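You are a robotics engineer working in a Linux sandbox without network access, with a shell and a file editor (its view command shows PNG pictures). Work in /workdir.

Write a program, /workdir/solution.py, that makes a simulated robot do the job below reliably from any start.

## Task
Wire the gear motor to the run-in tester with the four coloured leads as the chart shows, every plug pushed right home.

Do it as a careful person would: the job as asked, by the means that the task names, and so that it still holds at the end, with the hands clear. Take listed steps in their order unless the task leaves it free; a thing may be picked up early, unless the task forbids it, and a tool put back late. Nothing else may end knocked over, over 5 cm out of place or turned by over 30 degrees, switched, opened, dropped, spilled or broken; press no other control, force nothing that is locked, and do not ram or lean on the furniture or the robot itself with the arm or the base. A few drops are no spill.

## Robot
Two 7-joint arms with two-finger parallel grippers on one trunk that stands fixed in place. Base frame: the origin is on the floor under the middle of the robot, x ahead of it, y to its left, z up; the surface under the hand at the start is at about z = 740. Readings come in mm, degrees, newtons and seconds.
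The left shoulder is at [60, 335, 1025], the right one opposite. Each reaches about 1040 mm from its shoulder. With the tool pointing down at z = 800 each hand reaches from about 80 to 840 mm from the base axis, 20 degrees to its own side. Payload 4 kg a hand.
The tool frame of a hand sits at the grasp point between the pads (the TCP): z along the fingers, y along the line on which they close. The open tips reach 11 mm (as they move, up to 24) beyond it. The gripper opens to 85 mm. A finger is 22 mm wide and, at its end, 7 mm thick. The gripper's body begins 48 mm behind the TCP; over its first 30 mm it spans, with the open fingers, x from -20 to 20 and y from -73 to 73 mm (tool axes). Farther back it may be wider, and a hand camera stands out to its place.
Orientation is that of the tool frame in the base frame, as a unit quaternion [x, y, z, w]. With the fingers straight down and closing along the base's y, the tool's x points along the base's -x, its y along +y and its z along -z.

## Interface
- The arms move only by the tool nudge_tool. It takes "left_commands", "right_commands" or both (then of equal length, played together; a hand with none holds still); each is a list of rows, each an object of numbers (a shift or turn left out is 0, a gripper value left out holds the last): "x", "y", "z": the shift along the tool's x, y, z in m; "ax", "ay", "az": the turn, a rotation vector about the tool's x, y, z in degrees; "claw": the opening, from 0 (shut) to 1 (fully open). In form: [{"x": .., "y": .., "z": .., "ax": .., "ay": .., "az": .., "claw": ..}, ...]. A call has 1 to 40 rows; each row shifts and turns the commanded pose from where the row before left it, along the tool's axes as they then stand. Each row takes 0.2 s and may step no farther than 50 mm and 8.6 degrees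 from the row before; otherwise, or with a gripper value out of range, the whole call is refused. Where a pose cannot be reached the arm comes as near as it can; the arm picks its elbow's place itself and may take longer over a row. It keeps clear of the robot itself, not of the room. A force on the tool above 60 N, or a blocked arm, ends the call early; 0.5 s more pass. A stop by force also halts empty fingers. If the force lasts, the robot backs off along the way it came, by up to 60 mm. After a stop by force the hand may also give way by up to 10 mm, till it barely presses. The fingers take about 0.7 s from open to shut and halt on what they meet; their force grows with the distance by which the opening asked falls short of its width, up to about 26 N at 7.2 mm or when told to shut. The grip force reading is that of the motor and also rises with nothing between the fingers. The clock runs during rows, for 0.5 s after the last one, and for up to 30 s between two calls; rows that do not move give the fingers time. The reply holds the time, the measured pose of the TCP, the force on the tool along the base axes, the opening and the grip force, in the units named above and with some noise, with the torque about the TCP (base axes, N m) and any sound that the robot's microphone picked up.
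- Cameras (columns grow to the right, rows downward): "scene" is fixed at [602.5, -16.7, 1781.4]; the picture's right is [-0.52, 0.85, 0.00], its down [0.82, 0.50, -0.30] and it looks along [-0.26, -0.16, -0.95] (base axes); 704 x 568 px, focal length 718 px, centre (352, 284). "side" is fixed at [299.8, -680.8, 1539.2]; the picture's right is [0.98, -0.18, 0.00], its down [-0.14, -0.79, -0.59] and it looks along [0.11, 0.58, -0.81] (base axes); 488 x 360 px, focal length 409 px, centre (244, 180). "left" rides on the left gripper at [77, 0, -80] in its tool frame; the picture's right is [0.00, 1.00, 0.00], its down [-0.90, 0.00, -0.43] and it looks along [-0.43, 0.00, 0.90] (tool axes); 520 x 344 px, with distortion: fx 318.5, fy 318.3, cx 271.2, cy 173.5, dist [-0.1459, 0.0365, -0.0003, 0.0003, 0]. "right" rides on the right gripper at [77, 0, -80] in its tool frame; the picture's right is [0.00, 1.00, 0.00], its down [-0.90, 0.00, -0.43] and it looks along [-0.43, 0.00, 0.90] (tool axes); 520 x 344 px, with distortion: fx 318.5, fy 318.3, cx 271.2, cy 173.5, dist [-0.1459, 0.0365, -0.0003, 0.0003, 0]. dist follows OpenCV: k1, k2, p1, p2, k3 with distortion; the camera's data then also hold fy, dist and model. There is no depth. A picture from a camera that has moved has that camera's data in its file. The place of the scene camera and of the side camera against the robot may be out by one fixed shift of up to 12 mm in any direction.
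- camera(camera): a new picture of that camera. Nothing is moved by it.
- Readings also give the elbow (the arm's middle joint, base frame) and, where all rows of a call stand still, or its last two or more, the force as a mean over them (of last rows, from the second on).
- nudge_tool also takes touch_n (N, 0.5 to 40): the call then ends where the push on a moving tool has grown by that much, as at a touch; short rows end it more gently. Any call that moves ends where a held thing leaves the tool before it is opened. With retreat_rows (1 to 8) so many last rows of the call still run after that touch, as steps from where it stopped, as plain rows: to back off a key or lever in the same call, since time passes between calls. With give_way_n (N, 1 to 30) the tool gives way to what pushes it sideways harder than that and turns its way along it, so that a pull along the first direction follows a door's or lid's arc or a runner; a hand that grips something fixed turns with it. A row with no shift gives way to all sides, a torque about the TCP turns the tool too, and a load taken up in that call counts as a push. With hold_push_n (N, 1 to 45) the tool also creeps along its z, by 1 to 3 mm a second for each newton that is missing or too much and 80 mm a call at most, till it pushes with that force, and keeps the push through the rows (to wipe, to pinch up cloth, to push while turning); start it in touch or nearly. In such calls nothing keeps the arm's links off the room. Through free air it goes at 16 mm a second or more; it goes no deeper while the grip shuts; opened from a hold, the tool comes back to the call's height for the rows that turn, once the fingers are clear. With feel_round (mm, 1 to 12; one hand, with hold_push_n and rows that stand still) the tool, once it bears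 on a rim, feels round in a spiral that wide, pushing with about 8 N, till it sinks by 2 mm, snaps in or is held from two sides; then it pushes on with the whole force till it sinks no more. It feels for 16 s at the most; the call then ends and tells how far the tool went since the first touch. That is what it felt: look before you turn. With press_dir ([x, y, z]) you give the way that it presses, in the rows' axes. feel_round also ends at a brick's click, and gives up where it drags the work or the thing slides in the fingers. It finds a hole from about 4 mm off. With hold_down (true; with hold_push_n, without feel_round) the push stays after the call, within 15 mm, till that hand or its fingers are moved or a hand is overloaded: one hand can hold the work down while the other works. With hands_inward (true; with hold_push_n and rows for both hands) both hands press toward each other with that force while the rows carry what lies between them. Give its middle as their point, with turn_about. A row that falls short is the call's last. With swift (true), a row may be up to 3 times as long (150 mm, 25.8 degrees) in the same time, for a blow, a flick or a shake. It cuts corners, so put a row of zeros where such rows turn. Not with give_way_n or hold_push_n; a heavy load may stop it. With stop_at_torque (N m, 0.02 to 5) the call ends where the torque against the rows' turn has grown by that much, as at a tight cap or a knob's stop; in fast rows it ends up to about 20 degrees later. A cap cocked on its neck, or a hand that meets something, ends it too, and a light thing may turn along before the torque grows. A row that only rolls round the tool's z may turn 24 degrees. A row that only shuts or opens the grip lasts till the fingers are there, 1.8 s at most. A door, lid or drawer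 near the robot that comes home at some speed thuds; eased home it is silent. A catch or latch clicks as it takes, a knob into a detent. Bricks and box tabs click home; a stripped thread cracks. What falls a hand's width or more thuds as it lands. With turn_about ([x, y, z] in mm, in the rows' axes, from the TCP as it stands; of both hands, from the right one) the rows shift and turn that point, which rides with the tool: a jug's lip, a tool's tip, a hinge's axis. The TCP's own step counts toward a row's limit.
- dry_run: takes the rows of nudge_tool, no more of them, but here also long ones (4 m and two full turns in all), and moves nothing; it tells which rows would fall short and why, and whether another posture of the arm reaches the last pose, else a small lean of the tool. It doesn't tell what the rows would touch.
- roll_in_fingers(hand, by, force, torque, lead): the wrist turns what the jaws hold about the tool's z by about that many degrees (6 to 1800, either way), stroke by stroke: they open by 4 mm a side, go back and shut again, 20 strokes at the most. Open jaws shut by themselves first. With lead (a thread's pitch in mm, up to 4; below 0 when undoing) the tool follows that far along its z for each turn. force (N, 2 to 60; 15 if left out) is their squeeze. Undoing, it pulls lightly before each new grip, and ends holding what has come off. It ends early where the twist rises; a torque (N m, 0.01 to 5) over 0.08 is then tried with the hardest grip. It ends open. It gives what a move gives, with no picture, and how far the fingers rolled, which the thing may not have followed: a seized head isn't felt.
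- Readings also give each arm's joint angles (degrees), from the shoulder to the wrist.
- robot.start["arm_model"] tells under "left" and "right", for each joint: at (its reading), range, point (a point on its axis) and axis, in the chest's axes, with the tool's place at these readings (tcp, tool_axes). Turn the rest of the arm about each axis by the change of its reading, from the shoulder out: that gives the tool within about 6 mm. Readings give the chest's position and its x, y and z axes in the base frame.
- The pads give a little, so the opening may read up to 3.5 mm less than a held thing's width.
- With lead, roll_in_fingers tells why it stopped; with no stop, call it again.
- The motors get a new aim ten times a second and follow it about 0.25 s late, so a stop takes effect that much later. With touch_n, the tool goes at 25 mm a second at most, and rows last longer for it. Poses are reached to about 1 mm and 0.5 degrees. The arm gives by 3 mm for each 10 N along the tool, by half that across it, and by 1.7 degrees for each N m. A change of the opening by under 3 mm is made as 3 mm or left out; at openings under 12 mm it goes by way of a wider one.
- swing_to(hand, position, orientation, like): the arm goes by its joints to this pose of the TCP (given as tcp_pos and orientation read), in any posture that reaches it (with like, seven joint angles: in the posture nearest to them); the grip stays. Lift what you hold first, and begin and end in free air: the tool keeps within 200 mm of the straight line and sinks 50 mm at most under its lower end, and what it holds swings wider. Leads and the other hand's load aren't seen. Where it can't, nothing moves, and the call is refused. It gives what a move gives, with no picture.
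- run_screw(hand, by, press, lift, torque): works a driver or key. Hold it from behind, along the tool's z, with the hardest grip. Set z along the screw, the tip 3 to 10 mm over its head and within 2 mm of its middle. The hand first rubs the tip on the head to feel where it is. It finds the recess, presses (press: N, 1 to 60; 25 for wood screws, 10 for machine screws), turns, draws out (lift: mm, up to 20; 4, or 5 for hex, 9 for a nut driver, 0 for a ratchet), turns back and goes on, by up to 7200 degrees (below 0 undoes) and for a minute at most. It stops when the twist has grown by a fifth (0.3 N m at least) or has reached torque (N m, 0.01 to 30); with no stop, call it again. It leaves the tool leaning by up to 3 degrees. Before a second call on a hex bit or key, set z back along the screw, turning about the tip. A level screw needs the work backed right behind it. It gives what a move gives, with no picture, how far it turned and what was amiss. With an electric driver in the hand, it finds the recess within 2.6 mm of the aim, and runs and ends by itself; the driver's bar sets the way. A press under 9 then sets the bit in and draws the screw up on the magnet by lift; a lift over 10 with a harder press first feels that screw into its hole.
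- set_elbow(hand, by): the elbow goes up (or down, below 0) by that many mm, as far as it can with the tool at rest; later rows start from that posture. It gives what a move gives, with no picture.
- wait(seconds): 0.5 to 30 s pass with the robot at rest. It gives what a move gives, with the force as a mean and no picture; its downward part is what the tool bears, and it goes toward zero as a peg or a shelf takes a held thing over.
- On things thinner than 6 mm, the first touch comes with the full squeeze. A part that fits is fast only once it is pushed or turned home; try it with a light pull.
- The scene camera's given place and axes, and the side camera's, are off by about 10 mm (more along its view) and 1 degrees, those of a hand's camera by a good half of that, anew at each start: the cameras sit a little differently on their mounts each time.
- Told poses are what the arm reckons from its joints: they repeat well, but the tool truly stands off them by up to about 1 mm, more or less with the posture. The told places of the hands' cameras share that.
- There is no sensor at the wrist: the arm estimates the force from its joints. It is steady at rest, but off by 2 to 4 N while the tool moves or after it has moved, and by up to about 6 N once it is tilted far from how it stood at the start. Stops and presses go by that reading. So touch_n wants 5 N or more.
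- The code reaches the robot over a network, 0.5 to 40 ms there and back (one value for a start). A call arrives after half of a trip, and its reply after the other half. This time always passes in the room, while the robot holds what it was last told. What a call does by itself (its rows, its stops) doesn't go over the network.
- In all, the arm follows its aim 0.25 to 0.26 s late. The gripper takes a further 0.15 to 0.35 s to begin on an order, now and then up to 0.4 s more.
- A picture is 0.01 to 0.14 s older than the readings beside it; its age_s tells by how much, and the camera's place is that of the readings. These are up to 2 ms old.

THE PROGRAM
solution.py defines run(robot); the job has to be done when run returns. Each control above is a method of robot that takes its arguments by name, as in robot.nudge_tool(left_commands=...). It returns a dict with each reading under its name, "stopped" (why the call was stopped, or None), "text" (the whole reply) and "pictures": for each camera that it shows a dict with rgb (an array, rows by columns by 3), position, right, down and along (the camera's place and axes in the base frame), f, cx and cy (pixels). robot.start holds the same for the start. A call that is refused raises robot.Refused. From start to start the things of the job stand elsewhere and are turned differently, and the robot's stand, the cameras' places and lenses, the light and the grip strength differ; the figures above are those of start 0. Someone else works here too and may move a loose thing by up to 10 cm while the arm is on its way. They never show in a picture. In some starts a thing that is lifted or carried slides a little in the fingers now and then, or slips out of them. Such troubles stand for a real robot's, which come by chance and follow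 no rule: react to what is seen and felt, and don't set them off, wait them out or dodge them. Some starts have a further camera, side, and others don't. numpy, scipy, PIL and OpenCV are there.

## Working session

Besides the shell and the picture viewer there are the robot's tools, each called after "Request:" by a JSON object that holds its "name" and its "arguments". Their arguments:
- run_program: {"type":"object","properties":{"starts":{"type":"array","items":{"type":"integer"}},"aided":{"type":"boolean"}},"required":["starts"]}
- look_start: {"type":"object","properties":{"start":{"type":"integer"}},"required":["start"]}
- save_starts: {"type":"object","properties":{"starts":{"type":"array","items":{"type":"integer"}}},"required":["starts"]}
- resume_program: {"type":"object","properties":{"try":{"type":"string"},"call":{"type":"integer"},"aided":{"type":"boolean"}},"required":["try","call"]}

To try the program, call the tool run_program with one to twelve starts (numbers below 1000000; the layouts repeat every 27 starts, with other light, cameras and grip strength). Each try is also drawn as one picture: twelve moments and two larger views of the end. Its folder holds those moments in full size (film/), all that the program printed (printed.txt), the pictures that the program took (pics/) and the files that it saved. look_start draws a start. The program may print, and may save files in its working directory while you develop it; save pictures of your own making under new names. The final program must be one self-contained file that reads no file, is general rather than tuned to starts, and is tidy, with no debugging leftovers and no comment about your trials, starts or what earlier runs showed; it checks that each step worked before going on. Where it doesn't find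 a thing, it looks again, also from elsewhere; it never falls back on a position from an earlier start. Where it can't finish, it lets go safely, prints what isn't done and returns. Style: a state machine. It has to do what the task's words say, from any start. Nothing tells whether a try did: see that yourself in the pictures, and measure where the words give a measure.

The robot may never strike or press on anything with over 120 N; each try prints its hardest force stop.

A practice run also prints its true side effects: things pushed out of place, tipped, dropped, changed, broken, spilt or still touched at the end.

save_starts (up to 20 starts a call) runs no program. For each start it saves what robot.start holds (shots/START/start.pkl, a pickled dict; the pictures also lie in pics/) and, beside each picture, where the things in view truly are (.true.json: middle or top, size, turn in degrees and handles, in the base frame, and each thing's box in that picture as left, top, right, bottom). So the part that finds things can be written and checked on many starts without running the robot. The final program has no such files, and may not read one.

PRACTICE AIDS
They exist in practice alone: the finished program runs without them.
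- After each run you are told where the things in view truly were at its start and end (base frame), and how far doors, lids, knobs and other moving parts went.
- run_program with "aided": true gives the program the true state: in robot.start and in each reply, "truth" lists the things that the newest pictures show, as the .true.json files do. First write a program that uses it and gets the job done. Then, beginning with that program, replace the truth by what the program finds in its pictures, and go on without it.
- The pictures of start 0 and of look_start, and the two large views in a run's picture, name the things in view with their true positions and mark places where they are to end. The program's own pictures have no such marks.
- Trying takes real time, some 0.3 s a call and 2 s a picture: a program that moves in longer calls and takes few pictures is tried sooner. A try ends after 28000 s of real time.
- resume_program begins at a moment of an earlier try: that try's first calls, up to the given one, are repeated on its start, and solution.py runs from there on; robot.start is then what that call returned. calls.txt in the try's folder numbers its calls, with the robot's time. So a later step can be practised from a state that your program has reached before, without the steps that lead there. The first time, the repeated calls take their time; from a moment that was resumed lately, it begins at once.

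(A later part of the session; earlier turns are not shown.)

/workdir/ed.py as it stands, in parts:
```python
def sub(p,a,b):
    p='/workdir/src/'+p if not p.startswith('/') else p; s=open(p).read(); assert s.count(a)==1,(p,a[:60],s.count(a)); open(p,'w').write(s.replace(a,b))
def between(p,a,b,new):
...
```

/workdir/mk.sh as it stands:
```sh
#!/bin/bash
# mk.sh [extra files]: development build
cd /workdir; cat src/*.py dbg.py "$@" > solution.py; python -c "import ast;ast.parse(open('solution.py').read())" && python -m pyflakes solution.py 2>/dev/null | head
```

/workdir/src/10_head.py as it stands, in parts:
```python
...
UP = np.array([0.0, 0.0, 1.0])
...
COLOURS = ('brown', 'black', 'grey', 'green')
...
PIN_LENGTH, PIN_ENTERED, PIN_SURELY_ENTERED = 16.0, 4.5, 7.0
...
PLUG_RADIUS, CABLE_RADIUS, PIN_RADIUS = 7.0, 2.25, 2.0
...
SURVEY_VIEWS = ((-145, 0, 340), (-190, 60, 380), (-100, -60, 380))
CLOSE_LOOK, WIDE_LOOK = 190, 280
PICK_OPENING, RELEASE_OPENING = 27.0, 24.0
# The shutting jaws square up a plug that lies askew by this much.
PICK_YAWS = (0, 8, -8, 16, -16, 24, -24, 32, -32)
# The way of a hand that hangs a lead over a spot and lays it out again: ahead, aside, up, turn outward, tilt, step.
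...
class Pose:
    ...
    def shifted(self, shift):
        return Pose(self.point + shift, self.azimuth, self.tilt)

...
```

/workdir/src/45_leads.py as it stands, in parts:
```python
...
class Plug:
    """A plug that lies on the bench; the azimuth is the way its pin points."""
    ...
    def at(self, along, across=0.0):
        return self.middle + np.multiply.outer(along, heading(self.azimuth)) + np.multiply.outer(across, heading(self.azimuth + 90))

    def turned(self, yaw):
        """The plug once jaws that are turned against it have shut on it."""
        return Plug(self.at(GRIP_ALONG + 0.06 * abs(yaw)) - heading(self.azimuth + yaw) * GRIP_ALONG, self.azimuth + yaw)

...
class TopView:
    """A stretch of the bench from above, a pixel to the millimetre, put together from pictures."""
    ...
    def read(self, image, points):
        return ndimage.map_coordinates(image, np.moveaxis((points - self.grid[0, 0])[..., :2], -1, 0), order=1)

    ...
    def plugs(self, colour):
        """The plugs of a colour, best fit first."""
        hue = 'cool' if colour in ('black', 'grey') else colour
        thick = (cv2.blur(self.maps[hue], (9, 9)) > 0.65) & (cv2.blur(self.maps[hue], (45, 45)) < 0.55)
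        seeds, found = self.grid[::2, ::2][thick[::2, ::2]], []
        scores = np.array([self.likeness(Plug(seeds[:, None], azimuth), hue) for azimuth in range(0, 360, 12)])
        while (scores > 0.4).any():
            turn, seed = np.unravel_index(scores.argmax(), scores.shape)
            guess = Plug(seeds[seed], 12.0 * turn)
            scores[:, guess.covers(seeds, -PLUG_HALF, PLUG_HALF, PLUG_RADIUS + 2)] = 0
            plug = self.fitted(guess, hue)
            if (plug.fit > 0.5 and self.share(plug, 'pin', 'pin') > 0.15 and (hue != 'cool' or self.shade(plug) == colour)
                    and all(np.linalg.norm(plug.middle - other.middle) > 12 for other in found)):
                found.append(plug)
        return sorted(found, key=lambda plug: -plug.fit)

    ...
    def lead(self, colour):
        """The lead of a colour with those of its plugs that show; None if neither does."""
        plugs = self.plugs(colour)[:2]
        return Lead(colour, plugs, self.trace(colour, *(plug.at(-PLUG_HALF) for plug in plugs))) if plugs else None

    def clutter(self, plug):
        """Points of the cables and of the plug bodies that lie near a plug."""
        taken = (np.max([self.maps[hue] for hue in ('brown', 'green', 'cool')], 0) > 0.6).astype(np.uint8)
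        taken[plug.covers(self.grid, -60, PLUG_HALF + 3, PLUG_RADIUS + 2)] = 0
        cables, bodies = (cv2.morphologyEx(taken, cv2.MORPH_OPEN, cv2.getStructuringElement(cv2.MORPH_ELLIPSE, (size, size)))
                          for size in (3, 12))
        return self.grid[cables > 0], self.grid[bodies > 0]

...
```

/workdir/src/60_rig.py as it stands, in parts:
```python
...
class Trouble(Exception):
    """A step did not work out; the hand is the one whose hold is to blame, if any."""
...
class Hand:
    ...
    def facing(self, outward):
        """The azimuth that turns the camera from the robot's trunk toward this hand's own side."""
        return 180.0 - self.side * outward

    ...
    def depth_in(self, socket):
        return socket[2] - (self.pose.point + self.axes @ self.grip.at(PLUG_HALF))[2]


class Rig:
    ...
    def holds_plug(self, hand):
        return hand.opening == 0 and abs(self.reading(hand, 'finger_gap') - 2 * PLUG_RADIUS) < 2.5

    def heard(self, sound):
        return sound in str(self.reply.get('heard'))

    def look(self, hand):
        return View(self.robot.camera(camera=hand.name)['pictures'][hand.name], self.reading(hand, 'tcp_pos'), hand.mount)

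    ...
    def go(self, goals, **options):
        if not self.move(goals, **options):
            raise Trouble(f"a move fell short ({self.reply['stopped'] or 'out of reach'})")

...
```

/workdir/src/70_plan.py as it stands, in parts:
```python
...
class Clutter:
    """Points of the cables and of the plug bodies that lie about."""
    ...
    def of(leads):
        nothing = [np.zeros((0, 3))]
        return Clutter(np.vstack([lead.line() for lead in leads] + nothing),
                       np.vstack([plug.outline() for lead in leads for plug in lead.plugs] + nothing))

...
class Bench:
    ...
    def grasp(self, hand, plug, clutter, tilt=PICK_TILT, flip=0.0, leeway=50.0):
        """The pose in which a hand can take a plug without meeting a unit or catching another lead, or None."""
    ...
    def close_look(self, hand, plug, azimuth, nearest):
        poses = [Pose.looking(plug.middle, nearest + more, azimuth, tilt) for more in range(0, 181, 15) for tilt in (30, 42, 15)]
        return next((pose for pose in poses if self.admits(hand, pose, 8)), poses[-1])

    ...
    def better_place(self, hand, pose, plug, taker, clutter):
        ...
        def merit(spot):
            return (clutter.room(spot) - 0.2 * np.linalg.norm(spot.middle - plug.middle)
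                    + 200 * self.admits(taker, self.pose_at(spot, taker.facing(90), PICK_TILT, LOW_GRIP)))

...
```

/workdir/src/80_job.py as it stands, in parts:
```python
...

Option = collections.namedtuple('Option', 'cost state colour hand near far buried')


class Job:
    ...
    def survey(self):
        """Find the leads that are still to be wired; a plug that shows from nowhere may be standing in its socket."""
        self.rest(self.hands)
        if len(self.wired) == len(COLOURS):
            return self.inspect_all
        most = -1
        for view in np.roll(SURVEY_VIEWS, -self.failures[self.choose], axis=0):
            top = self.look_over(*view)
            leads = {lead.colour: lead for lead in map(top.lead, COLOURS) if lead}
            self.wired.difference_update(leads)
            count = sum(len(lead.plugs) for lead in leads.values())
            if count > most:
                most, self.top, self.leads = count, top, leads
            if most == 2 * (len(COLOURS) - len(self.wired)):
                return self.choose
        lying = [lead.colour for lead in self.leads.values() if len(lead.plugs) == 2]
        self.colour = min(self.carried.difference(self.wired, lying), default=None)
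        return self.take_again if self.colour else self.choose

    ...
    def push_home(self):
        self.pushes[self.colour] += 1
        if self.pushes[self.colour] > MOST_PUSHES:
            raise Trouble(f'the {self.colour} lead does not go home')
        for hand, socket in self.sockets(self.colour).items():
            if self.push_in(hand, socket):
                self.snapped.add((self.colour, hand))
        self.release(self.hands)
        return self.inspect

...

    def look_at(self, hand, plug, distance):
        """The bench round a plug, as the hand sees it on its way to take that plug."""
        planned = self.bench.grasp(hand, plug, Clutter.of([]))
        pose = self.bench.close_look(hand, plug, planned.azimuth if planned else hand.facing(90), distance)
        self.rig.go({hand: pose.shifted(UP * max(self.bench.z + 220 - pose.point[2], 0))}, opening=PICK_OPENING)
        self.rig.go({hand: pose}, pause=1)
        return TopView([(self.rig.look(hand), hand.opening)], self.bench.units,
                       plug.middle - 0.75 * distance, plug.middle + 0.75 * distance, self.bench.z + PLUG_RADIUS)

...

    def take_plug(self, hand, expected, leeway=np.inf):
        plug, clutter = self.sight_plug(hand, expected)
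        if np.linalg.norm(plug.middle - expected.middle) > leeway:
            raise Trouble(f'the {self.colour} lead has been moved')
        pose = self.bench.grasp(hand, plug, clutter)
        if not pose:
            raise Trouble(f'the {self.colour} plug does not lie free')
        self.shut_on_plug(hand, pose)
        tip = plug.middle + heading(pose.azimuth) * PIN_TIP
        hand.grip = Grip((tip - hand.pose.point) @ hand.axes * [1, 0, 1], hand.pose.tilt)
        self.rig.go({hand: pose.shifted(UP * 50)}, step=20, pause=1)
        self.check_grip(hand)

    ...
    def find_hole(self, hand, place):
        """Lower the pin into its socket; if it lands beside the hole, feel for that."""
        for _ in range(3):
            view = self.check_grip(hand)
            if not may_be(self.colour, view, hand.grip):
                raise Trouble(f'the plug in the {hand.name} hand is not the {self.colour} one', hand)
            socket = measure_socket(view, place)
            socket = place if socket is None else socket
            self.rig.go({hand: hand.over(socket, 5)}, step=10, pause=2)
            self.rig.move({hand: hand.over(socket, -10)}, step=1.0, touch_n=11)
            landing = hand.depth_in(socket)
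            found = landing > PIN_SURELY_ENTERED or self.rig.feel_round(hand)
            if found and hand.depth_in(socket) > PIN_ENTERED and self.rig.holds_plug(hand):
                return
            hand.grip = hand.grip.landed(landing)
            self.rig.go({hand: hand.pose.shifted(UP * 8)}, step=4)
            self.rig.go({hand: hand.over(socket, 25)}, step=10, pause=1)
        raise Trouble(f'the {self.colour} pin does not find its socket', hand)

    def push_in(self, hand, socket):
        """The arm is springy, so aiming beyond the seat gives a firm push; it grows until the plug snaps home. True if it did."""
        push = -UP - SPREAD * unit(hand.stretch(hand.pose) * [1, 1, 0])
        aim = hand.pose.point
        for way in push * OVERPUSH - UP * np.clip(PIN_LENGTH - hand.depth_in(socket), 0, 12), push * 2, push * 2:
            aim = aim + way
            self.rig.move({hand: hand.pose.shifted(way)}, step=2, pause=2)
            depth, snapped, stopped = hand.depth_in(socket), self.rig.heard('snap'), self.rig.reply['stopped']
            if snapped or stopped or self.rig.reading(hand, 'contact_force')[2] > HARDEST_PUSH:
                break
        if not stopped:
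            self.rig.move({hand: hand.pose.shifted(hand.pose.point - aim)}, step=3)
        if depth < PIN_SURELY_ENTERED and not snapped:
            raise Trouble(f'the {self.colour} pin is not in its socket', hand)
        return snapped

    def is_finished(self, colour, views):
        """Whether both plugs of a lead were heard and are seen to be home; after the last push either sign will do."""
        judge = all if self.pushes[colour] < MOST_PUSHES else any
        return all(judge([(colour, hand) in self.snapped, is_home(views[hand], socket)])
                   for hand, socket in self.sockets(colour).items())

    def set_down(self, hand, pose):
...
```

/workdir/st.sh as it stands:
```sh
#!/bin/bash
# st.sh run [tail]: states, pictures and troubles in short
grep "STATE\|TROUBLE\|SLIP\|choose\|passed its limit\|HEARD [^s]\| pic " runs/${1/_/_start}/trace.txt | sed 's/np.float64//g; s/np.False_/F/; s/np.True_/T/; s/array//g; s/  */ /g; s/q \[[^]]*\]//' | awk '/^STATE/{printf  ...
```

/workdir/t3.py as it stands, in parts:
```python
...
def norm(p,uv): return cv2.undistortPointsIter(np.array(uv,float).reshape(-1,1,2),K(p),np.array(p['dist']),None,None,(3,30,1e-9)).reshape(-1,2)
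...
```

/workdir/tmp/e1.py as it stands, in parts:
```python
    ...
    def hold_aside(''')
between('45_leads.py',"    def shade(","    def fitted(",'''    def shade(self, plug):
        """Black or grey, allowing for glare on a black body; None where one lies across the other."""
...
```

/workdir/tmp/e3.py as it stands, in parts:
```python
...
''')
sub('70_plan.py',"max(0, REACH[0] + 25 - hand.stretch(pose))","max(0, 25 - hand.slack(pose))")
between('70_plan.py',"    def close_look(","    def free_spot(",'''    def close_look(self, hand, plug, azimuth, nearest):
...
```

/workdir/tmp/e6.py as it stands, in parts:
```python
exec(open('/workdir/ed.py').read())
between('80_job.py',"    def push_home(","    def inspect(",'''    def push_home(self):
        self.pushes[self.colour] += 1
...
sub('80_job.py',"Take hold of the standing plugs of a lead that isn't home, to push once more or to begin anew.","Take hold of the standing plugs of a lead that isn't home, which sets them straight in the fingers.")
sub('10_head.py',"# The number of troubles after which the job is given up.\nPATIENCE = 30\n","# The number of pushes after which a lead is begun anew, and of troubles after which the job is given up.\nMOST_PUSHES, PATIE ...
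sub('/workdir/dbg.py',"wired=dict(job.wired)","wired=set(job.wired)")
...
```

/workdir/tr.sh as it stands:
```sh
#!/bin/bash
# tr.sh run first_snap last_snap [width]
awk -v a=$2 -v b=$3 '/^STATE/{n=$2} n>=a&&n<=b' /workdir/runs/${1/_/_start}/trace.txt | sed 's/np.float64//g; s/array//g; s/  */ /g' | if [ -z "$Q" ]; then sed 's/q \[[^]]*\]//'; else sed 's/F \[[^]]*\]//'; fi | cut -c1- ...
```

```bash
cd /workdir && ./tr.sh 035_154 30 40; grep -n "feel_round" runs/035_*/trace.txt | cut -c1-330
```

```text
STATE 30 take_second 301.9 green
 mv l 304.6 [474.4 144.1 849.5] 110 -10 err 1.1 0.4  F [ 0.8 -0.7 -1.9] g 13.9 
 mv r 307.7 [ 465.8 -256.2 959.5] 273 30 err 1.7 0.3  F [-0.5 0.3 -1.7] g 26.7 
 mv r 309.3 [ 465.8 -256.2 822.8] 273 30 err 0.9 0.2  F [ 0. 0.1 -1.7] g 26.7 
 pic 58 r
 clutter (([ 470. , -321.4, 746.5]), 272, (0.92), 'cables', 0, 'bodies', 0)
 mv r 311.0 [ 469.2 -302.6 786.2] 272 55 err 1.0 0.3  F [-1.2 0.8 -1.6] g 26.7 
 mv r 312.9 [ 469.2 -302.6 764.2] 272 55 err 1.0 0.2  F [-1.4 1.1 -1.4] g 26.7 
 set_jaws (0, [13.9], '')
 mv r 315.6 [ 469.2 -302.6 814.2] 272 55 err 0.7 0.4  F [-1. 0.4 -2.8] g 13.9 
 pic 59 r
 measure_grip (([11.4, -0.5, 46. ]), (55.3))
STATE 31 carry 315.6 green
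 mv l 319.6 [473.5 68.6 969.5] 180 -10 err 0.6 0.1  F [ 0.5 -0.2 -2.2] g 13.9 
 mv r 319.6 [ 484.9 -231.8 969.5] 180 -10 err 0.4 0.2  F [ 0.1 1.1 -2.2] g 13.9 
 mv l 321.4 [561. 69.1 880.1] 180 -35 err 2.1 0.4  F [ 0.7 0. -1.9] g 13.9 
 mv r 321.4 [ 573.1 -231.3 938.7] 180 -35 err 0.9 0.5  F [ 1.7 1.8 -2.4] g 13.9 
STATE 32 find_holes 321.4 green
 pic 60 l
 measure_grip (([11.6, 0.2, 47.3]), (55.1))
 socket [0.1 0.1 0. ]
 mv l 322.8 [561.2 68.5 861.5] 180 -35 err 0.6 0.4  F [ 1.1 1.4 -1.2] g 13.9 
 mv l 326.3 [561.2 68.5 846.5] 180 -35 err 1.8 0.5  F [2.4 2.1 2.1] g 13.9 
 depth_in 8.4
 depth_in 8.4
 pic 61 r
 measure_grip (([11.5, -0. , 46.2]), (55.4))
 socket [ 0.3 -0.1 0. ]
 mv r 327.7 [ 573.3 -231.9 918.9] 180 -35 err 0.7 0.3  F [ 0. 1.8 -1.4] g 13.9 
 mv r 331.4 [ 573.3 -231.9 903.9] 180 -35 err 4.1 0.5  F [ 2.8 -0.8 5.1] g 13.9 
 depth_in 5.8
 feel_round (346.1, Pose(point=([ 574.4, -233.3, 898.5]), azimuth=(183.32849796358084), tilt=(-34.92107928652336)), 'stopped in row 3 (right hand): it sank and bears agai
 depth_in 15.3
STATE 33 push_home 346.1 green
 depth_in 8.4
 mv l 348.8 [559.4 70.5 830.9] 180 -35 err 9.4 0.7  F [ 0.7 0.9 13.8] g 13.9 HEARD snap
 depth_in 16.3
 mv l 350.1 [563.4 67.1 848.9] 181 -36 err 9.1 0.5  F [1.2 0.3 1.8] g 13.9 
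 depth_in 15.3
 mv r 352.2 [ 571.2 -234.2 888.3] 183 -35 err 9.5 1.0  F [ 2.4 2.2 11.1] g 13.9 
 depth_in 16.1
 mv r 353.6 [ 573. -233.4 895.4] 183 -36 err 2.0 0.1  F [ 1.3 2.1 14.9] g 13.9 
 depth_in 16.2
 mv r 354.9 [ 572.9 -233.4 895.3] 183 -36 err 2.1 0.3  F [ 1.9 2.2 17.6] g 13.9 
 depth_in 16.1
 mv r 356.4 [ 577.2 -231.9 910.3] 183 -36 err 13.2 1.2  F [ 3.2 3.6 -3.5] g 13.9 !!! 
 set_jaws (24.0, [23.8, 23.8], '')
 mv l 358.8 [526.8 68.2 865.1] 180 -35 err 0.8 0.4  F [ 2.2 -0.2 -2.1] g 23.8 
 mv r 358.8 [ 539.4 -235.5 922.5] 184 -35 err 1.2 0.1  F [ 1.9 0.8 -3. ] g 23.8 
STATE 34 inspect 358.8 green
 pic 62 l
 pic 63 r
 bare_panel 0.0
 bare_pin 0.024
 bare_panel 0.0
 bare_pin 0.004
STATE 35 take_again 358.8 green
 mv l 360.9 [473.5 68.6 969.5] 180 -10 err 0.2 0.3  F [ 0.6 -0.9 -1.9] g 23.8 
 mv r 360.9 [ 484.9 -231.8 969.5] 180 -10 err 0.8 0.3  F [ 1.4 0.5 -2.7] g 23.8 
 mv l 362.6 [525.8 68.6 867.9] 180 -35 err 1.0 0.6  F [ 0.9 0.2 -1. ] g 23.8 
 mv l 365.1 [560.8 68.6 842.9] 180 -35 err 0.5 0.3  F [ 0.4 0.9 -1.4] g 23.8 
 set_jaws (0, [13.9], '')
 mv r 368.1 [ 537.1 -231.5 926.2] 180 -35 err 0.5 0.5  F [ 0.4 1.5 -1.5] g 23.8 
 mv r 370.7 [ 572.1 -231.7 901.2] 180 -35 err 0.8 0.3  F [ 1.2 1.5 -0.4] g 23.8 
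 set_jaws (0, [13.9], '')
STATE 36 push_home 371.8 green
 depth_in 13.3
 mv l 374.1 [558.4 70.4 830.4] 180 -35 err 13.1 1.3  F [ 0. 1.6 16.4] g 13.9 !!! 
 depth_in 12.2
 mv l 375.4 [559.8 69.2 841.3] 180 -36 err 2.1 0.6  F [ 0.2 1.1 18.9] g 13.9 
 depth_in 12.1
 mv l 376.8 [559.6 69.1 841.3] 180 -37 err 2.1 0.2  F [-1. 1.8 22.2] g 13.9 
 depth_in 12.1
 mv l 378.5 [562.8 65.7 860. ] 180 -37 err 16.6 1.3  F [ 3.1 0.6 -2.1] g 13.9 !!! 
 depth_in 12.4
 mv r 380.8 [ 569.3 -232.3 888.7] 180 -35 err 13.0 1.7  F [-1.7 -0.5 20.3] g 13.9 !!! 
 depth_in 12.2
 mv r 382.1 [ 570.9 -232.7 899.5] 180 -37 err 2.0 0.2  F [-0.3 -0.9 22.3] g 13.9 
 depth_in 12.2
 mv r 383.4 [ 570.8 -232.6 899.4] 180 -37 err 2.0 0.3  F [-1.1 -1.2 25.7] g 13.9 
 depth_in 12.2
 mv r 385.1 [ 575. -232.1 917.9] 180 -37 err 16.3 1.7  F [ 1.9 -0.4 0.4] g 13.9 !!! 
 set_jaws (24.0, [23.8, 23.8], '')
 mv l 387.6 [525.8 68.1 868.7] 180 -36 err 1.6 0.4  F [ 0.9 0.6 -2. ] g 23.8 
 mv r 387.6 [ 537.8 -232.2 926.7] 180 -35 err 1.3 0.4  F [ 3.2 1.6 -3.5] g 23.8 
STATE 37 inspect 387.6 green
 pic 64 l
 pic 65 r
 bare_panel 0.0
 bare_pin 0.016
 bare_panel 0.0
 bare_pin 0.015
STATE 38 take_again 387.6 green
 mv l 389.8 [473.5 68.6 969.5] 180 -10 err 0.8 0.4  F [-0.2 -0.5 -1.2] g 23.8 
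 mv r 389.8 [ 484.9 -231.8 969.5] 180 -10 err 1.1 0.1  F [ 0.8 1. -2. ] g 23.8 
 mv l 391.6 [525.8 68.8 867.9] 180 -35 err 0.4 0.4  F [ 0.6 1.3 -1.6] g 23.8 
 mv l 394.1 [560.8 68.7 842.9] 180 -35 err 1.1 0.1  F [-0.3 -0.4 -1.3] g 23.8 
 set_jaws (0, [13.9], '')
 mv r 397.2 [ 537.1 -231.8 926.2] 180 -35 err 0.7 0.2  F [ 0.5 1.2 -1.6] g 23.8 
 mv r 399.7 [ 572.1 -231.8 901.2] 180 -35 err 0.9 0.4  F [ 1.7 1.6 -2.8] g 23.8 
 set_jaws (0, [13.9], '')
STATE 39 push_home 400.8 green
 depth_in 13.1
 mv l 403.1 [557.5 71.7 830.4] 180 -35 err 12.7 1.1  F [-0.6 0. 17.7] g 13.9 !!! 
 depth_in 13.1
 mv l 404.5 [559.7 69.6 840.5] 180 -36 err 2.2 0.3  F [-0.2 -0.5 20.2] g 13.9 
 depth_in 13.0
 mv l 405.8 [559.5 69.2 840.5] 180 -36 err 2.0 0.2  F [-0.1 -0.4 23.3] g 13.9 
 depth_in 13.0
 mv l 407.5 [563.4 65. 858.4] 180 -36 err 16.1 1.5  F [0.5 0.4 0.7] g 13.9 !!! 
 depth_in 13.7
 mv r 409.8 [ 569.2 -233.2 888.7] 180 -35 err 11.7 1.1  F [-1. 0.9 15.4] g 13.9 !!! 
 depth_in 13.8
 mv r 411.1 [ 570.9 -232.6 898.1] 180 -36 err 2.1 0.3  F [-0.2 0.9 17.9] g 13.9 
 depth_in 13.7
 mv r 412.5 [ 570.8 -232.6 898.1] 180 -36 err 2.0 0.2  F [ 1.2 0.7 19.8] g 13.9 
 depth_in 13.7
 mv r 414.2 [ 574.9 -230.8 915.3] 180 -36 err 15.1 1.6  F [ 2. -0.4 -2.8] g 13.9 !!! 
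 set_jaws (24.0, [23.8, 23.8], '')
 mv l 416.6 [525.8 68. 867.8] 180 -35 err 0.7 0.4  F [ 2.3 1.1 -1.3] g 23.8 
 mv r 416.6 [ 537.3 -232. 925.5] 180 -35 err 1.1 0.2  F [ 1.9 2.2 -2.5] g 23.8 
STATE 40 inspect 416.6 green
 pic 66 l
 pic 67 r
 bare_panel 0.0
 bare_pin 0.007
 bare_panel 0.0
 bare_pin -0.002
runs/035_start146/trace.txt:104:  feel_round (128.9, Pose(point=array([559.5, 106.9, 845.6]), azimuth=np.float64(180.28889318344932), tilt=np.float64(-36.61741741287751)), 'stopped in row 3 (left hand): it sank and bears again, or is held from two sides; the commanded pose is now the measured one', ['the left tool went since the
runs/035_start146/trace.txt:112:  feel_round (136.1, Pose(point=array([ 571.2, -156.3,  907.1]), azimuth=np.float64(180.36233078085593), tilt=np.float64(-35.27544704818966)), 'stopped in row 3 (right hand): it sank and bears again, or is held from two sides; the commanded pose is now the measured one', ['the right tool went sinc
runs/035_start146/trace.txt:276:  feel_round (282.6, Pose(point=array([ 574.5, -117.2,  906.1]), azimuth=np.float64(180.45328093569395), tilt=np.float64(-34.43799523822387)), 'stopped in row 3 (right hand): it sank and bears again, or is held from two sides; the commanded pose is now the measured one', ['the right tool went sinc
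runs/035_start146/trace.txt:357:  feel_round (354.2, Pose(point=array([ 574. , -194.1,  904.7]), azimuth=np.float64(180.21827490617147), tilt=np.float64(-35.38446915702372)), 'stopped in row 3 (right hand): it sank and bears again, or is held from two sides; the commanded pose is now the measured one', ['the right tool went sinc
runs/035_start147/trace.txt:110:  feel_round (138.2, Pose(point=array([ 467.9, -257.3,  904.6]), azimuth=np.float64(180.12435434213188), tilt=np.float64(-37.70599164921968)), 'stopped in row 3 (right hand): it sank and bears again, or is held from two sides; the commanded pose is now the measured one', ['the right tool went sinc
runs/035_start148/trace.txt:110:  feel_round (125.5, Pose(point=array([ 473.3, -290.4,  905.1]), azimuth=np.float64(170.52045506567094), tilt=np.float64(-35.37385368489407)), 'stopped in row 3 (right hand): it sank and bears again, or is held from two sides; the commanded pose is now the measured one', ['the right tool went sinc
runs/035_start148/trace.txt:263:  feel_round (266.1, Pose(point=array([462.9,  81.8, 849. ]), azimuth=np.float64(180.02967918145401), tilt=np.float64(-35.27555323365645)), 'stopped in row 3 (left hand): it sank and bears again, or is held from two sides; the commanded pose is now the measured one', ['the left tool went since the
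runs/035_start148/trace.txt:360:  feel_round (381.8, Pose(point=array([461.6,   6.1, 846.5]), azimuth=np.float64(179.81766129389598), tilt=np.float64(-36.10881861285878)), 'stopped in row 3 (left hand): it sank and bears again, or is held from two sides; the commanded pose is now the measured one', ['the left tool went since the
runs/035_start149/trace.txt:184:  feel_round (191.7, Pose(point=array([413.1,  95.7, 847.3]), azimuth=np.float64(179.8166447744763), tilt=np.float64(-35.52836016318346)), 'stopped in row 3 (left hand): it sank and bears again, or is held from two sides; the commanded pose is now the measured one', ['the left tool went since the 
runs/035_start150/trace.txt:190:  feel_round (205.5, Pose(point=array([ 474.5, -277.9,  905.2]), azimuth=np.float64(169.5755084125143), tilt=np.float64(-34.42383875963052)), 'stopped in row 3 (right hand): it sank and bears again, or is held from two sides; the commanded pose is now the measured one', ['the right tool went since
runs/035_start150/trace.txt:345:  feel_round (344.1, Pose(point=array([463.7, 131.8, 852.7]), azimuth=np.float64(180.18223586491695), tilt=np.float64(-37.0882026184858)), 'stopped in row 3 (left hand): it sank and bears again, or is held from two sides; the commanded pose is now the measured one', ['the left tool went since the 
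runs/035_start152/trace.txt:192:  feel_round (203.8, Pose(point=array([ 473.3, -205.8,  903.1]), azimuth=np.float64(179.82639310411867), tilt=np.float64(-35.27625832673165)), 'stopped in row 3 (right hand): it sank and bears again, or is held from two sides; the commanded pose is now the measured one', ['the right tool went sinc
runs/035_start154/trace.txt:349:  feel_round (346.1, Pose(point=array([ 574.4, -233.3,  898.5]), azimuth=np.float64(183.32849796358084), tilt=np.float64(-34.92107928652336)), 'stopped in row 3 (right hand): it sank and bears again, or is held from two sides; the commanded pose is now the measured one', ['the right tool went sinc
runs/035_start155/trace.txt:108:  feel_round (126.6, Pose(point=array([ 523.4, -293.5,  903.8]), azimuth=np.float64(179.8909023126903), tilt=np.float64(-35.63774444317026)), 'stopped in row 3 (right hand): it sank and bears again, or is held from two sides; the commanded pose is now the measured one', ['the right tool went since
runs/035_start156/trace.txt:179:  feel_round (194.6, Pose(point=array([561.9, 181.6, 846. ]), azimuth=np.float64(180.0), tilt=np.float64(-35.74684213047996)), 'stopped in row 3 (left hand): it sank and bears again, or is held from two sides; the commanded pose is now the measured one', ['the left tool went since the first touch:
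runs/035_start156/trace.txt:187:  feel_round (204.9, Pose(point=array([ 575.3, -118.8,  905.8]), azimuth=np.float64(179.6375645393498), tilt=np.float64(-35.16621129521033)), 'stopped in row 3 (right hand): it sank and bears again, or is held from two sides; the commanded pose is now the measured one', ['the right tool went since
runs/035_start158/trace.txt:265:  feel_round (262.7, Pose(point=array([459.7,  56.3, 844.5]), azimuth=np.float64(180.32450372161463), tilt=np.float64(-36.21871630707503)), 'stopped in row 3 (left hand): it sank and bears again, or is held from two sides; the commanded pose is now the measured one', ['the left tool went since the
```

```bash
cd /workdir && ./st.sh 035_156 | cut -c1-200 | tail -22; grep -n "DRY" runs/03[05]_*/trace.txt | cut -c1-220 | head -20
```

```text
    choose ('take_first', 'grey', 'left', ([488.9, 33. , 744.8]), None, F, {'grey': 2})
 44:take_first(p79)
   TROUBLE the grey plug is not where it lay
 45:regroup 46:survey(p83) 47:g
    choose ('take_first', 'grey', 'left', ([488.8, 34.1, 744.8]), None, F, {'grey': 2})
 48:take_first(p87)
   TROUBLE the grey plug is not where it lay
 49:regroup 50:survey(p91) 51:g
    choose ('take_first', 'grey', 'left', ([488.9, 34.1, 744.8]), None, F, {'grey': 2})
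 52:take_first(p95)
   TROUBLE the grey plug is not where it lay
 53:regroup 54:survey(p99) 55:g
    choose ('take_first', 'grey', 'right', ([ 383.1, -205.1, 744.8]), None, F, {'grey': 2})
 56:take_first(p103) 57:pull_free 58:draw_out 59:take_second(p105)
   TROUBLE the grey plug is not where it lay
 60:regroup 61:draw_out 62:take_second(p108)
   TROUBLE the grey plug is not where it lay
 63:regroup 64:survey(p111) 65:g
    choose ('take_first', 'grey', 'left', ([516.8, -26.5, 744.8]), None, F, {'grey': 2})
 66:take_first(p115)
   TROUBLE a move fell short (out of reach)
 67:finish 68:report
runs/030_start117/trace.txt:80:  DRY right hand would fall short: row 3, 4 (row 3: joint 4 at its end (1 is at the shoulder); short by 13.0 mm and 0.0 degrees; no clear posture reaches the last pose from here; it does wi
runs/030_start117/trace.txt:81:  DRY right hand would fall short: row 3, 4 (row 3: joint 4 at its end (1 is at the shoulder); short by 13.0 mm and 0.0 degrees; no clear posture reaches the last pose from here; it does wi
runs/030_start117/trace.txt:82:  DRY right hand would fall short: row 3, 4 (row 3: joint 4 at its end (1 is at the shoulder); short by 13.0 mm and 0.0 degrees; no clear posture reaches the last pose from here; it does wi
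runs/030_start117/trace.txt:83:  DRY right hand would fall short: row 3, 4 (row 3: joint 4 at its end (1 is at the shoulder); short by 13.0 mm and 0.0 degrees; no clear posture reaches the last pose from here; it does wi
runs/030_start117/trace.txt:94:  DRY right hand would fall short: row 3, 4 (row 3: joint 4 at its end (1 is at the shoulder); short by 12.0 mm and 0.0 degrees; no clear posture reaches the last pose from here; it does wi
runs/030_start117/trace.txt:95:  DRY right hand would fall short: row 3, 4 (row 3: joint 4 at its end (1 is at the shoulder); short by 12.0 mm and 0.0 degrees; no clear posture reaches the last pose from here; it does wi
runs/030_start117/trace.txt:96:  DRY right hand would fall short: row 3, 4 (row 3: joint 4 at its end (1 is at the shoulder); short by 12.0 mm and 0.0 degrees; no clear posture reaches the last pose from here; it does wi
runs/030_start117/trace.txt:97:  DRY right hand would fall short: row 3, 4 (row 3: joint 4 at its end (1 is at the shoulder); short by 12.0 mm and 0.0 degrees; no clear posture reaches the last pose from here; it does wi
runs/030_start126/trace.txt:49:  DRY left hand would fall short: row 5 (row 5: joint 3, 5 at its end (1 is at the shoulder); short by 5.0 mm and 2.0 degrees; another posture of the arm reaches the last pose)
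runs/030_start126/trace.txt:50:  DRY left hand would fall short: row 5 (row 5: joint 3, 5 at its end (1 is at the shoulder); short by 5.0 mm and 2.0 degrees; another posture of the arm reaches the last pose)
runs/030_start126/trace.txt:51:  DRY left hand would fall short: row 5 (row 5: joint 3, 5 at its end (1 is at the shoulder); short by 5.0 mm and 2.0 degrees; another posture of the arm reaches the last pose)
runs/030_start126/trace.txt:52:  DRY left hand would fall short: row 5 (row 5: joint 3, 5 at its end (1 is at the shoulder); short by 5.0 mm and 2.0 degrees; another posture of the arm reaches the last pose)
runs/035_start149/trace.txt:215:  DRY right hand would fall short: row 1, 2, 3, 4, 5, 6, 7, 8, 9, 10 (row 1: joint 5 at its end (1 is at the shoulder); short by 27.0 mm and 2.0 degrees; another posture of the arm reaches
runs/035_start149/trace.txt:216:  DRY right hand would fall short: row 1, 2, 3, 4, 5, 6, 7, 8, 9, 10 (row 1: joint 5 at its end (1 is at the shoulder); short by 27.0 mm and 2.0 degrees; another posture of the arm reaches
runs/035_start149/trace.txt:217:  DRY right hand would fall short: row 1, 2, 3, 4, 5, 6, 7, 8, 9, 10 (row 1: joint 5 at its end (1 is at the shoulder); short by 27.0 mm and 2.0 degrees; another posture of the arm reaches
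runs/035_start149/trace.txt:218:  DRY right hand would fall short: row 1, 2, 3, 4, 5, 6, 7, 8, 9, 10 (row 1: joint 5 at its end (1 is at the shoulder); short by 27.0 mm and 2.0 degrees; another posture of the arm reaches
runs/035_start153/trace.txt:49:  DRY left hand would fall short: row 5 (row 5: joint 3, 5 at its end (1 is at the shoulder); short by 3.0 mm and 2.0 degrees; another posture of the arm reaches the last pose)
runs/035_start153/trace.txt:50:  DRY left hand would fall short: row 5 (row 5: joint 3, 5 at its end (1 is at the shoulder); short by 3.0 mm and 2.0 degrees; another posture of the arm reaches the last pose)
runs/035_start153/trace.txt:51:  DRY left hand would fall short: row 5 (row 5: joint 3, 5 at its end (1 is at the shoulder); short by 3.0 mm and 2.0 degrees; another posture of the arm reaches the last pose)
runs/035_start153/trace.txt:52:  DRY left hand would fall short: row 5 (row 5: joint 3, 5 at its end (1 is at the shoulder); short by 3.0 mm and 2.0 degrees; another posture of the arm reaches the last pose)
```

```bash
cd /workdir && Q=1 ./tr.sh 035_156 64 67 220; echo; Q=1 ./tr.sh 035_149 19 22 260 | head -50; ./st.sh 035_149 | cut -c1-200
```

```text
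STATE 64 survey 750.2 grey
 mv l 752.5 [ 380. 480. 1059.8] 180 0 err 0.5 0.4 q [-83, 27, -87, 96, -152, -84, -6]  g 84.8 
 mv r 752.5 [ 454.5 -226.3 979.8] 270 30 err 0.4 0.1 q [4, 36, -49, 90, -136, -93, 29]  g 23.7 
 mv l 755.6 [ 380. 480. 1060.] 180 0 err 0.1 0.5 q [-84, 28, -87, 95, -153, -84, -6]  g 84.8 
 mv r 755.6 [ 380. -480. 1060.] 180 0 err 1.5 0.2 q [-55, 9, -35, 96, -175, -77, 19]  g 85.1 
 swing ('right', 758.6, [-84.0, 28.0, -87.0, 96.0, -152.0, -84.0, -6.0])
 mv l 762.0 [496.6 305. 984.5] 180 13 err 0.9 0.1 q [-29, 44, -64, 78, -148, -92, -33]  g 84.8 
 mv r 762.0 [ 496.6 -135. 984.5] 180 13 err 2.3 0.4 q [-6, 47, -60, 70, -150, -92, -48]  g 85.1 
 pic 111 l
 pic 112 r
 mv l 764.1 [496.6 85. 984.5] 180 13 err 0.3 0.2 q [1, 49, -58, 64, -150, -94, -51]  g 84.8 
 mv r 764.1 [ 496.6 -355. 984.5] 180 13 err 1.2 0.3 q [-34, 44, -62, 78, -148, -93, -27]  g 85.1 
 pic 113 l
 pic 114 r
STATE 65 g 764.1 grey
 mv r 765.8 [ 474.6 -355.5 984.7] 180 13 err 0.3 0.3 q [-37, 42, -65, 83, -148, -91, -28]  g 85.1 
 mv r 768.1 [ 380. -480. 1060.] 180 0 err 1.4 0.5 q [-83, 26, -85, 95, -154, -83, -4]  g 85.1 
 choose ('take_first', 'grey', 'left', ([516.8, -26.5, 744.8]), None, np.False_, {'grey': 2})
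STATE 66 take_first 768.1 grey
 mv l 771.8 [487.5 -84.3 959.8] 63 30 err 0.9 0.5 q [44, 62, -50, 39, -115, -111, 48]  g 26.9 
 mv l 773.3 [487.5 -84.3 823.1] 63 30 err 0.4 0.4 q [41, 70, -49, 52, -114, -98, 36]  g 26.9 
 pic 115 l
 DRY left hand would fall short: row 5, 6, 7, 8 (row 5: joint 6 at its end (1 is at the shoulder); short by 21.0 mm and 2.0 degrees; no clear posture reaches the last pose from here; it does with the tool turned by [-21.
 DRY left hand would fall short: row 5, 6, 7, 8 (row 5: joint 6 at its end (1 is at the shoulder); short by 21.0 mm and 2.0 degrees; no clear posture reaches the last pose from here; it does with the tool turned by [-21.
 DRY left hand would fall short: row 5, 6, 7, 8 (row 5: joint 6 at its end (1 is at the shoulder); short by 21.0 mm and 2.0 degrees; no clear posture reaches the last pose from here; it does with the tool turned by [-21.
 DRY left hand would fall short: row 5, 6, 7, 8 (row 5: joint 6 at its end (1 is at the shoulder); short by 21.0 mm and 2.0 degrees; no clear posture reaches the last pose from here; it does with the tool turned by [-21.
 mv l 779.8 [ 523. -122.3 1106.8] 90 15 err 287.5 30.5 q [56, 62, -2, 53, -152, -83, 51]  g 26.9 !!! 
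TROUBLE a move fell short (out of reach)
STATE 67 finish 779.8 grey
 set_jaws (24.0, [24.0], '')
 mv l 783.8 [503.1 -54.3 848.9] 63 30 err 1.1 0.2 q [54, 58, -2, 57, -152, -82, 54]  g 24.0 
 mv l 785.1 [474.6 -53.6 979.8] 63 30 err 0.8 0.3 q [56, 48, -2, 52, -153, -95, 59]  g 24.0 
 mv l 789.0 [ 380. 480. 1060.] 180 0 err 2.6 0.2 q [-52, 8, -31, 96, -176, -77, 20]  g 85.1 
 swing ('left', 792.2, [-83.0, 28.0, -87.0, 95.0, -152.0, -84.0, -6.0])
 mv l 793.7 [ 380. 479.6 1059.8] 180 0 err 1.0 0.1 q [-83, 28, -87, 95, -152, -84, -6]  g 85.1 
 mv r 793.7 [ 380.9 -479. 1059.7] 180 0 err 1.3 0.3 q [-83, 26, -85, 96, -154, -83, -4]  g 85.1 
 mv l 794.4 [ 380. 480. 1060.] 180 0 err 1.0 0.3 q [-84, 28, -87, 96, -152, -84, -6]  g 85.1 
 mv r 794.4 [ 380. -480. 1060.] 180 0 err 0.5 0.3 q [-84, 26, -85, 96, -154, -83, -4]  g 85.1 

STATE 19 survey 207.1 black
 mv l 209.4 [323.6 95.3 980. ] 180 -5 err 0.8 0.3 q [-13, 26, -79, 109, -147, -67, -78]  g 24.0 
 mv r 209.4 [ 323.6 -226.8 980. ] 160 -5 err 0.3 0.3 q [-26, 0, -50, 120, -176, -56, -46]  g 24.0 
 DRY right hand would fall short: row 1, 2, 3, 4, 5, 6, 7, 8, 9, 10 (row 1: joint 5 at its end (1 is at the shoulder); short by 27.0 mm and 2.0 degrees; another posture of the arm reaches the last pose)
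 DRY right hand would fall short: row 1, 2, 3, 4, 5, 6, 7, 8, 9, 10 (row 1: joint 5 at its end (1 is at the shoulder); short by 27.0 mm and 2.0 degrees; another posture of the arm reaches the last pose)
 DRY right hand would fall short: row 1, 2, 3, 4, 5, 6, 7, 8, 9, 10 (row 1: joint 5 at its end (1 is at the shoulder); short by 27.0 mm and 2.0 degrees; another posture of the arm reaches the last pose)
 DRY right hand would fall short: row 1, 2, 3, 4, 5, 6, 7, 8, 9, 10 (row 1: joint 5 at its end (1 is at the shoulder); short by 27.0 mm and 2.0 degrees; another posture of the arm reaches the last pose)
 mv l 211.8 [ 380. 480. 1060.] 180 0 err 396.6 4.7 q [-12, 26, -78, 109, -147, -67, -78]  g 24.0 !!! 
 mv r 211.8 [ 380. -480. 1060.] 180 0 err 271.6 20.7 q [-26, 0, -50, 120, -176, -56, -46]  g 24.0 !!! 
 swing ('left', 216.1, [-84.0, 28.0, -87.0, 95.0, -152.0, -84.0, -6.0])
 set_jaws (85.0, [84.8], '')
 swing ('right', 220.8, [-84.0, 28.0, -87.0, 95.0, -152.0, -84.0, -6.0])
 set_jaws (85.0, [85.2], '')
 mv l 224.7 [345.6 255.2 984.7] 180 13 err 1.1 0.3 q [-39, 28, -72, 105, -160, -78, -41]  g 84.8 
 mv r 224.7 [ 345.6 -184.8 984.7] 180 13 err 1.4 0.5 q [-24, 30, -69, 102, -161, -78, -50]  g 85.2 
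 pic 41 l
 pic 42 r
 mv l 226.6 [345.6 35.2 984.7] 180 13 err 1.5 0.2 q [4, 37, -61, 88, -159, -80, -66]  g 84.8 
 mv r 226.6 [ 345.6 -404.8 984.7] 180 13 err 1.1 0.5 q [-64, 30, -76, 105, -154, -82, -20]  g 85.2 
 pic 43 l
 pic 44 r
STATE 20 g 226.6 black
 mv r 228.7 [ 323.6 -405.5 984.2] 180 13 err 0.6 0.4 q [-68, 27, -78, 109, -155, -80, -19]  g 85.2 
 mv r 230.0 [ 380. -480. 1060.] 180 0 err 1.0 0.6 q [-83, 27, -86, 95, -153, -84, -5]  g 85.2 
 choose ('take_first', 'green', 'left', ([284.6, 159.8, 745. ]), ([ 285.6, -386.1, 745. ]), np.False_, {'grey': 2, 'green': 2})
STATE 21 take_first 230.0 green
 mv l 233.1 [284.6 95. 960. ] 90 30 err 1.1 0.3 q [19, 49, -75, 95, -138, -104, -13]  g 27.1 
 mv l 234.7 [284.6 95. 823.3] 90 30 err 1.1 0.2 q [23, 62, -66, 104, -127, -90, -22]  g 27.1 
 pic 45 l
 clutter (([285.1, 159.8, 747. ]), 90, (0.9), 'cables', 0, 'bodies', 0)
 mv l 236.3 [285.1 141. 786.8] 90 55 err 1.5 0.4 q [34, 73, -51, 94, -130, -103, -21]  g 27.1 
 mv l 238.2 [285.1 141. 764.8] 90 55 err 0.8 0.2 q [35, 75, -50, 94, -128, -102, -21]  g 27.1 
 set_jaws (0, [13.9], '')
 mv l 240.8 [285.1 141. 814.8] 90 55 err 1.2 0.2 q [35, 68, -49, 95, -134, -103, -18]  g 13.9 
 pic 46 l
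 measure_grip (([11.8, -0.9, 47. ]), (55.0))
STATE 22 take_second 240.8 green
 mv l 243.4 [323.6 78.9 850. ] 110 -10 err 0.6 0.2 q [-9, 43, -73, 126, -120, -45, -31]  g 13.9 
 mv r 246.5 [ 285.6 -321.4 960. ] 270 30 err 1.8 0.6 q [-25, 30, -85, 125, -138, -88, 8]  g 26.8 
 mv r 248.0 [ 285.6 -321.4 823.3] 270 30 err 1.1 0.2 q [-7, 48, -64, 136, -119, -74, -15]  g 26.8 
 pic 47 r
 clutter (([ 286.1, -382.7, 747. ]), 270, (0.94), 'cables', 0, 'bodies', 0)
 mv r 249.7 [ 286.1 -363.8 786.8] 270 55 err 0.6 0.2 q [12, 66, -44, 130, -117, -85, -27]  g 26.8 
 mv r 251.6 [ 286.1 -363.8 764.8] 270 55 err 0.7 0.3 q [14, 69, -42, 129, -115, -84, -29]  g 26.8 
 set_jaws (0, [13.9], '')
 mv r 254.2 [ 286.1 -363.8 814.8] 270 55 err 0.9 0.3 q [12, 61, -46, 130, -121, -87, -24]  g 13.9 
 pic 48 r
 measure_grip (([11.1, 0. , 47.1]), (54.9))
 0:turn_wrists 1:find_units(p0) 2:read_chart(p16) 3:survey(p17) 4:g
    choose ('take_first', 'brown', 'left', ([357.2, 286.7, 745. ]), ([ 305.3, -257.6, 745. ]), F, {'brown': 2, 'black': 2, 'grey': 2, 'green': 2})
 5:take_first(p21) 6:take_second(p23) 7:carry 8:find_holes(p25) 9:push_home 10:inspect(p27) 11:survey(p29) 12:g
    choose ('take_first', 'black', 'left', ([228.4, 196.1, 745. ]), ([ 234.3, -347.8, 745. ]), F, {'black': 2, 'grey': 2, 'green': 2})
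 13:take_first(p33) 14:take_second(p35) 15:carry 16:find_holes(p37) 17:push_home 18:inspect(p39) 19:survey(p41) 20:g
    choose ('take_first', 'green', 'left', ([284.6, 159.8, 745. ]), ([ 285.6, -386.1, 745. ]), F, {'grey': 2, 'green': 2})
 21:take_first(p45) 22:take_second(p47) 23:carry 24:find_holes(p49) 25:push_home 26:inspect(p51) 27:survey(p53) 28:g
    choose ('take_first', 'grey', 'right', ([ 318.5, -372.3, 745. ]), None, F, {'grey': 2})
 29:take_first(p57) 30:draw_out 31:take_second(p59) 32:carry 33:find_holes(p61) 34:push_home 35:inspect(p63) 36:survey 37:inspect_all(p65) 38:finish 39:report
```

```bash
cd /workdir && cp -r src tmp/src_bak4 && cat ed.py && cat > tmp/e8.py <<'EOF'
import sys; sys.path.insert(0, '/workdir')
def sub(f, a, b):
    p = '/workdir/src/' + f; s = open(p).read(); assert s.count(a) == 1, (f, a, s.count(a)); open(p, 'w').write(s.replace(a, b))
def between(f, a, b, new):
    p = '/workdir/src/' + f; s = open(p).read(); i = s.index(a); j = s.index(b, i); open(p, 'w').write(s[:i] + new + s[j:])
sub('10_head.py', "CLOSE_LOOK, WIDE_LOOK = 190, 280\n", "CLOSE_LOOK, WIDE_LOOK = 190, 280\n# How well a shape must fit to be taken for a plug, and to be a plug beyond doubt.\nLEAST_FIT, SURE_FIT = 0.5, 0.65\n")
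sub('45_leads.py', "plug.fit > 0.5 and", "plug.fit > LEAST_FIT and")
sub('80_job.py', """            leads = {lead.colour: lead for lead in map(top.lead, COLOURS) if lead}
""", """            leads = {lead.colour: lead for lead in map(top.lead, COLOURS)
                     if lead and (lead.colour not in self.wired or lead.plugs[0].fit > SURE_FIT)}
""")
between('80_job.py', "    def look_at(self", "    def take_plug(self", '''    def look_for_plug(self, hand, aim, distance):
        """Look at the place where a plug should lie, as on the way to take it: that plug and its clutter, or None."""
        planned = self.bench.grasp(hand, aim, Clutter.of([]))
        pose = self.bench.close_look(hand, aim, planned.azimuth if planned else hand.facing(90), distance)
        self.rig.go({hand: pose.shifted(UP * max(self.bench.z + 220 - pose.point[2], 0))}, opening=PICK_OPENING)
        self.rig.go({hand: pose}, pause=1)
        top = TopView([(self.rig.look(hand), hand.opening)], self.bench.units,
                      aim.middle - 0.75 * distance, aim.middle + 0.75 * distance, self.bench.z + PLUG_RADIUS)
        plug = min(top.plugs(self.colour), key=aim.distance, default=None)
        return plug and Sighting(plug, Clutter(*top.clutter(plug)))

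    def sight_plug(self, hand, expected):
        """A plug as it lies now, seen from as close by as it shows."""
        for along, distance in (0, CLOSE_LOOK), (-70, WIDE_LOOK), (50, WIDE_LOOK):
            sighting = self.look_for_plug(hand, Plug(expected.at(along), expected.azimuth), distance)
            if not sighting:
                continue
            if distance == CLOSE_LOOK and expected.distance(sighting.plug) < 30:
                return sighting
            closer = self.look_for_plug(hand, sighting.plug, CLOSE_LOOK)
            if closer and sighting.plug.distance(closer.plug) < 30:
                return closer
            if sighting.plug.fit > SURE_FIT and not closer:
                return sighting
        raise Trouble(f'the {self.colour} plug is not where it lay')

''')
sub('80_job.py', "np.linalg.norm(plug.middle - expected.middle) > leeway", "expected.distance(plug) > leeway")
sub('80_job.py', "near far buried')\n", "near far buried')\nSighting = collections.namedtuple('Sighting', 'plug clutter')\n")
sub('45_leads.py', "    def turned(self, yaw):", "    def distance(self, other):\n        return np.linalg.norm(self.middle - other.middle)\n\n    def turned(self, yaw):")
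sub('45_leads.py', "all(np.linalg.norm(plug.middle - other.middle) > 12 for other in found)", "all(plug.distance(other) > 12 for other in found)")
sub('70_plan.py', "0.2 * np.linalg.norm(spot.middle - plug.middle)", "0.2 * spot.distance(plug)")
sub('80_job.py', """            if self.push_in(hand, socket):
                self.snapped.add((self.colour, hand))
""", """            self.push_in(hand, socket)
""")
sub('80_job.py', """            if found and hand.depth_in(socket) > PIN_ENTERED and self.rig.holds_plug(hand):
""", """            if self.note_snap(hand) or found and hand.depth_in(socket) > PIN_ENTERED and self.rig.holds_plug(hand):
""")
sub('80_job.py', "it grows until the plug snaps home. True if it did.", "it grows until the plug snaps home.")
sub('80_job.py', "self.rig.heard('snap'), self.rig.reply['stopped']", "self.note_snap(hand), self.rig.reply['stopped']")
sub('80_job.py', """in its socket', hand)
        return snapped
""", """in its socket', hand)

    def note_snap(self, hand):
        \"\"\"Whether the hand's last move made its plug snap home.\"\"\"
        snapped = self.rig.heard('snap')
        if snapped:
            self.snapped.add((self.colour, hand))
        return snapped
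""")
EOF
python tmp/e8.py && ./mk.sh && sed -n 150,176p src/80_job.py; python - <<'EOF'
import re
s=''.join(open('/workdir/src/'+f).read() for f in sorted(__import__('os').listdir('/workdir/src')) if f.endswith('.py'))
for n in set(re.findall(r'\b[A-Z][A-Z_]{2,}\b', s)):
    if len(re.findall(r'\b'+n+r'\b', s))<2: print('unused', n)
for n in re.findall(r'def (\w+)', s):
    if len(re.findall(r'\b'+n+r'\b', s))<2: print('unused def', n)
import collections
print(collections.Counter(min(len(l)//10*10,150) for l in s.split('\n') if len(l)>110))
EOF
```

```text
def sub(p,a,b):
    p='/workdir/src/'+p if not p.startswith('/') else p; s=open(p).read(); assert s.count(a)==1,(p,a[:60],s.count(a)); open(p,'w').write(s.replace(a,b))
def between(p,a,b,new):
    p='/workdir/src/'+p; s=open(p).read(); i=s.index(a); j=s.index(b,i) if b else len(s); open(p,'w').write(s[:i]+new+s[j:])
    def pull_free(self):
        """Pull the lead out lengthwise and low; lifted, it would take along whatever lies across it."""
        self.follow(self.first, self.bench.middle, PULLING_PATH)
        return self.draw_out

    def draw_out(self):
        """Lift the lead by one plug until it hangs free, then lay the other plug where it can be taken."""
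        hand, second = self.first, self.partner(self.first)
        self.far = self.bench.free_spot(second, hand.side * np.array([-60, -30, 0]), Clutter.of(self.others(self.colour)))
        self.rig.go({hand: self.bench.above(hand.pose)}, step=25)
        self.follow(hand, self.far.middle - [0, hand.side * 30, PLUG_RADIUS], HANGING_PATH)
        return self.take_second

    def take_second(self):
        self.hold_aside(self.first, self.far, 465)
        self.take_plug(self.partner(self.first), self.far)
        return self.carry

    # ---- plugging it in

    def carry(self):
        self.pushes[self.colour] = 0
        self.snapped -= {(self.colour, hand) for hand in self.hands}
        self.carried.add(self.colour)
        self.approach(self.sockets(self.colour))
        self.rig.go({hand: hand.over(socket, 25) for hand, socket in self.sockets(self.colour).items()}, step=25, pause=1)
        return self.find_holes
unused CABLE_RADIUS
unused BORDER_REPLICATE
unused RETR_CCOMP
unused MORPH_ELLIPSE
unused CHAIN_APPROX_NONE
unused INTER_LINEAR
Counter({110: 56, 120: 24, 130: 10, 140: 1})
```

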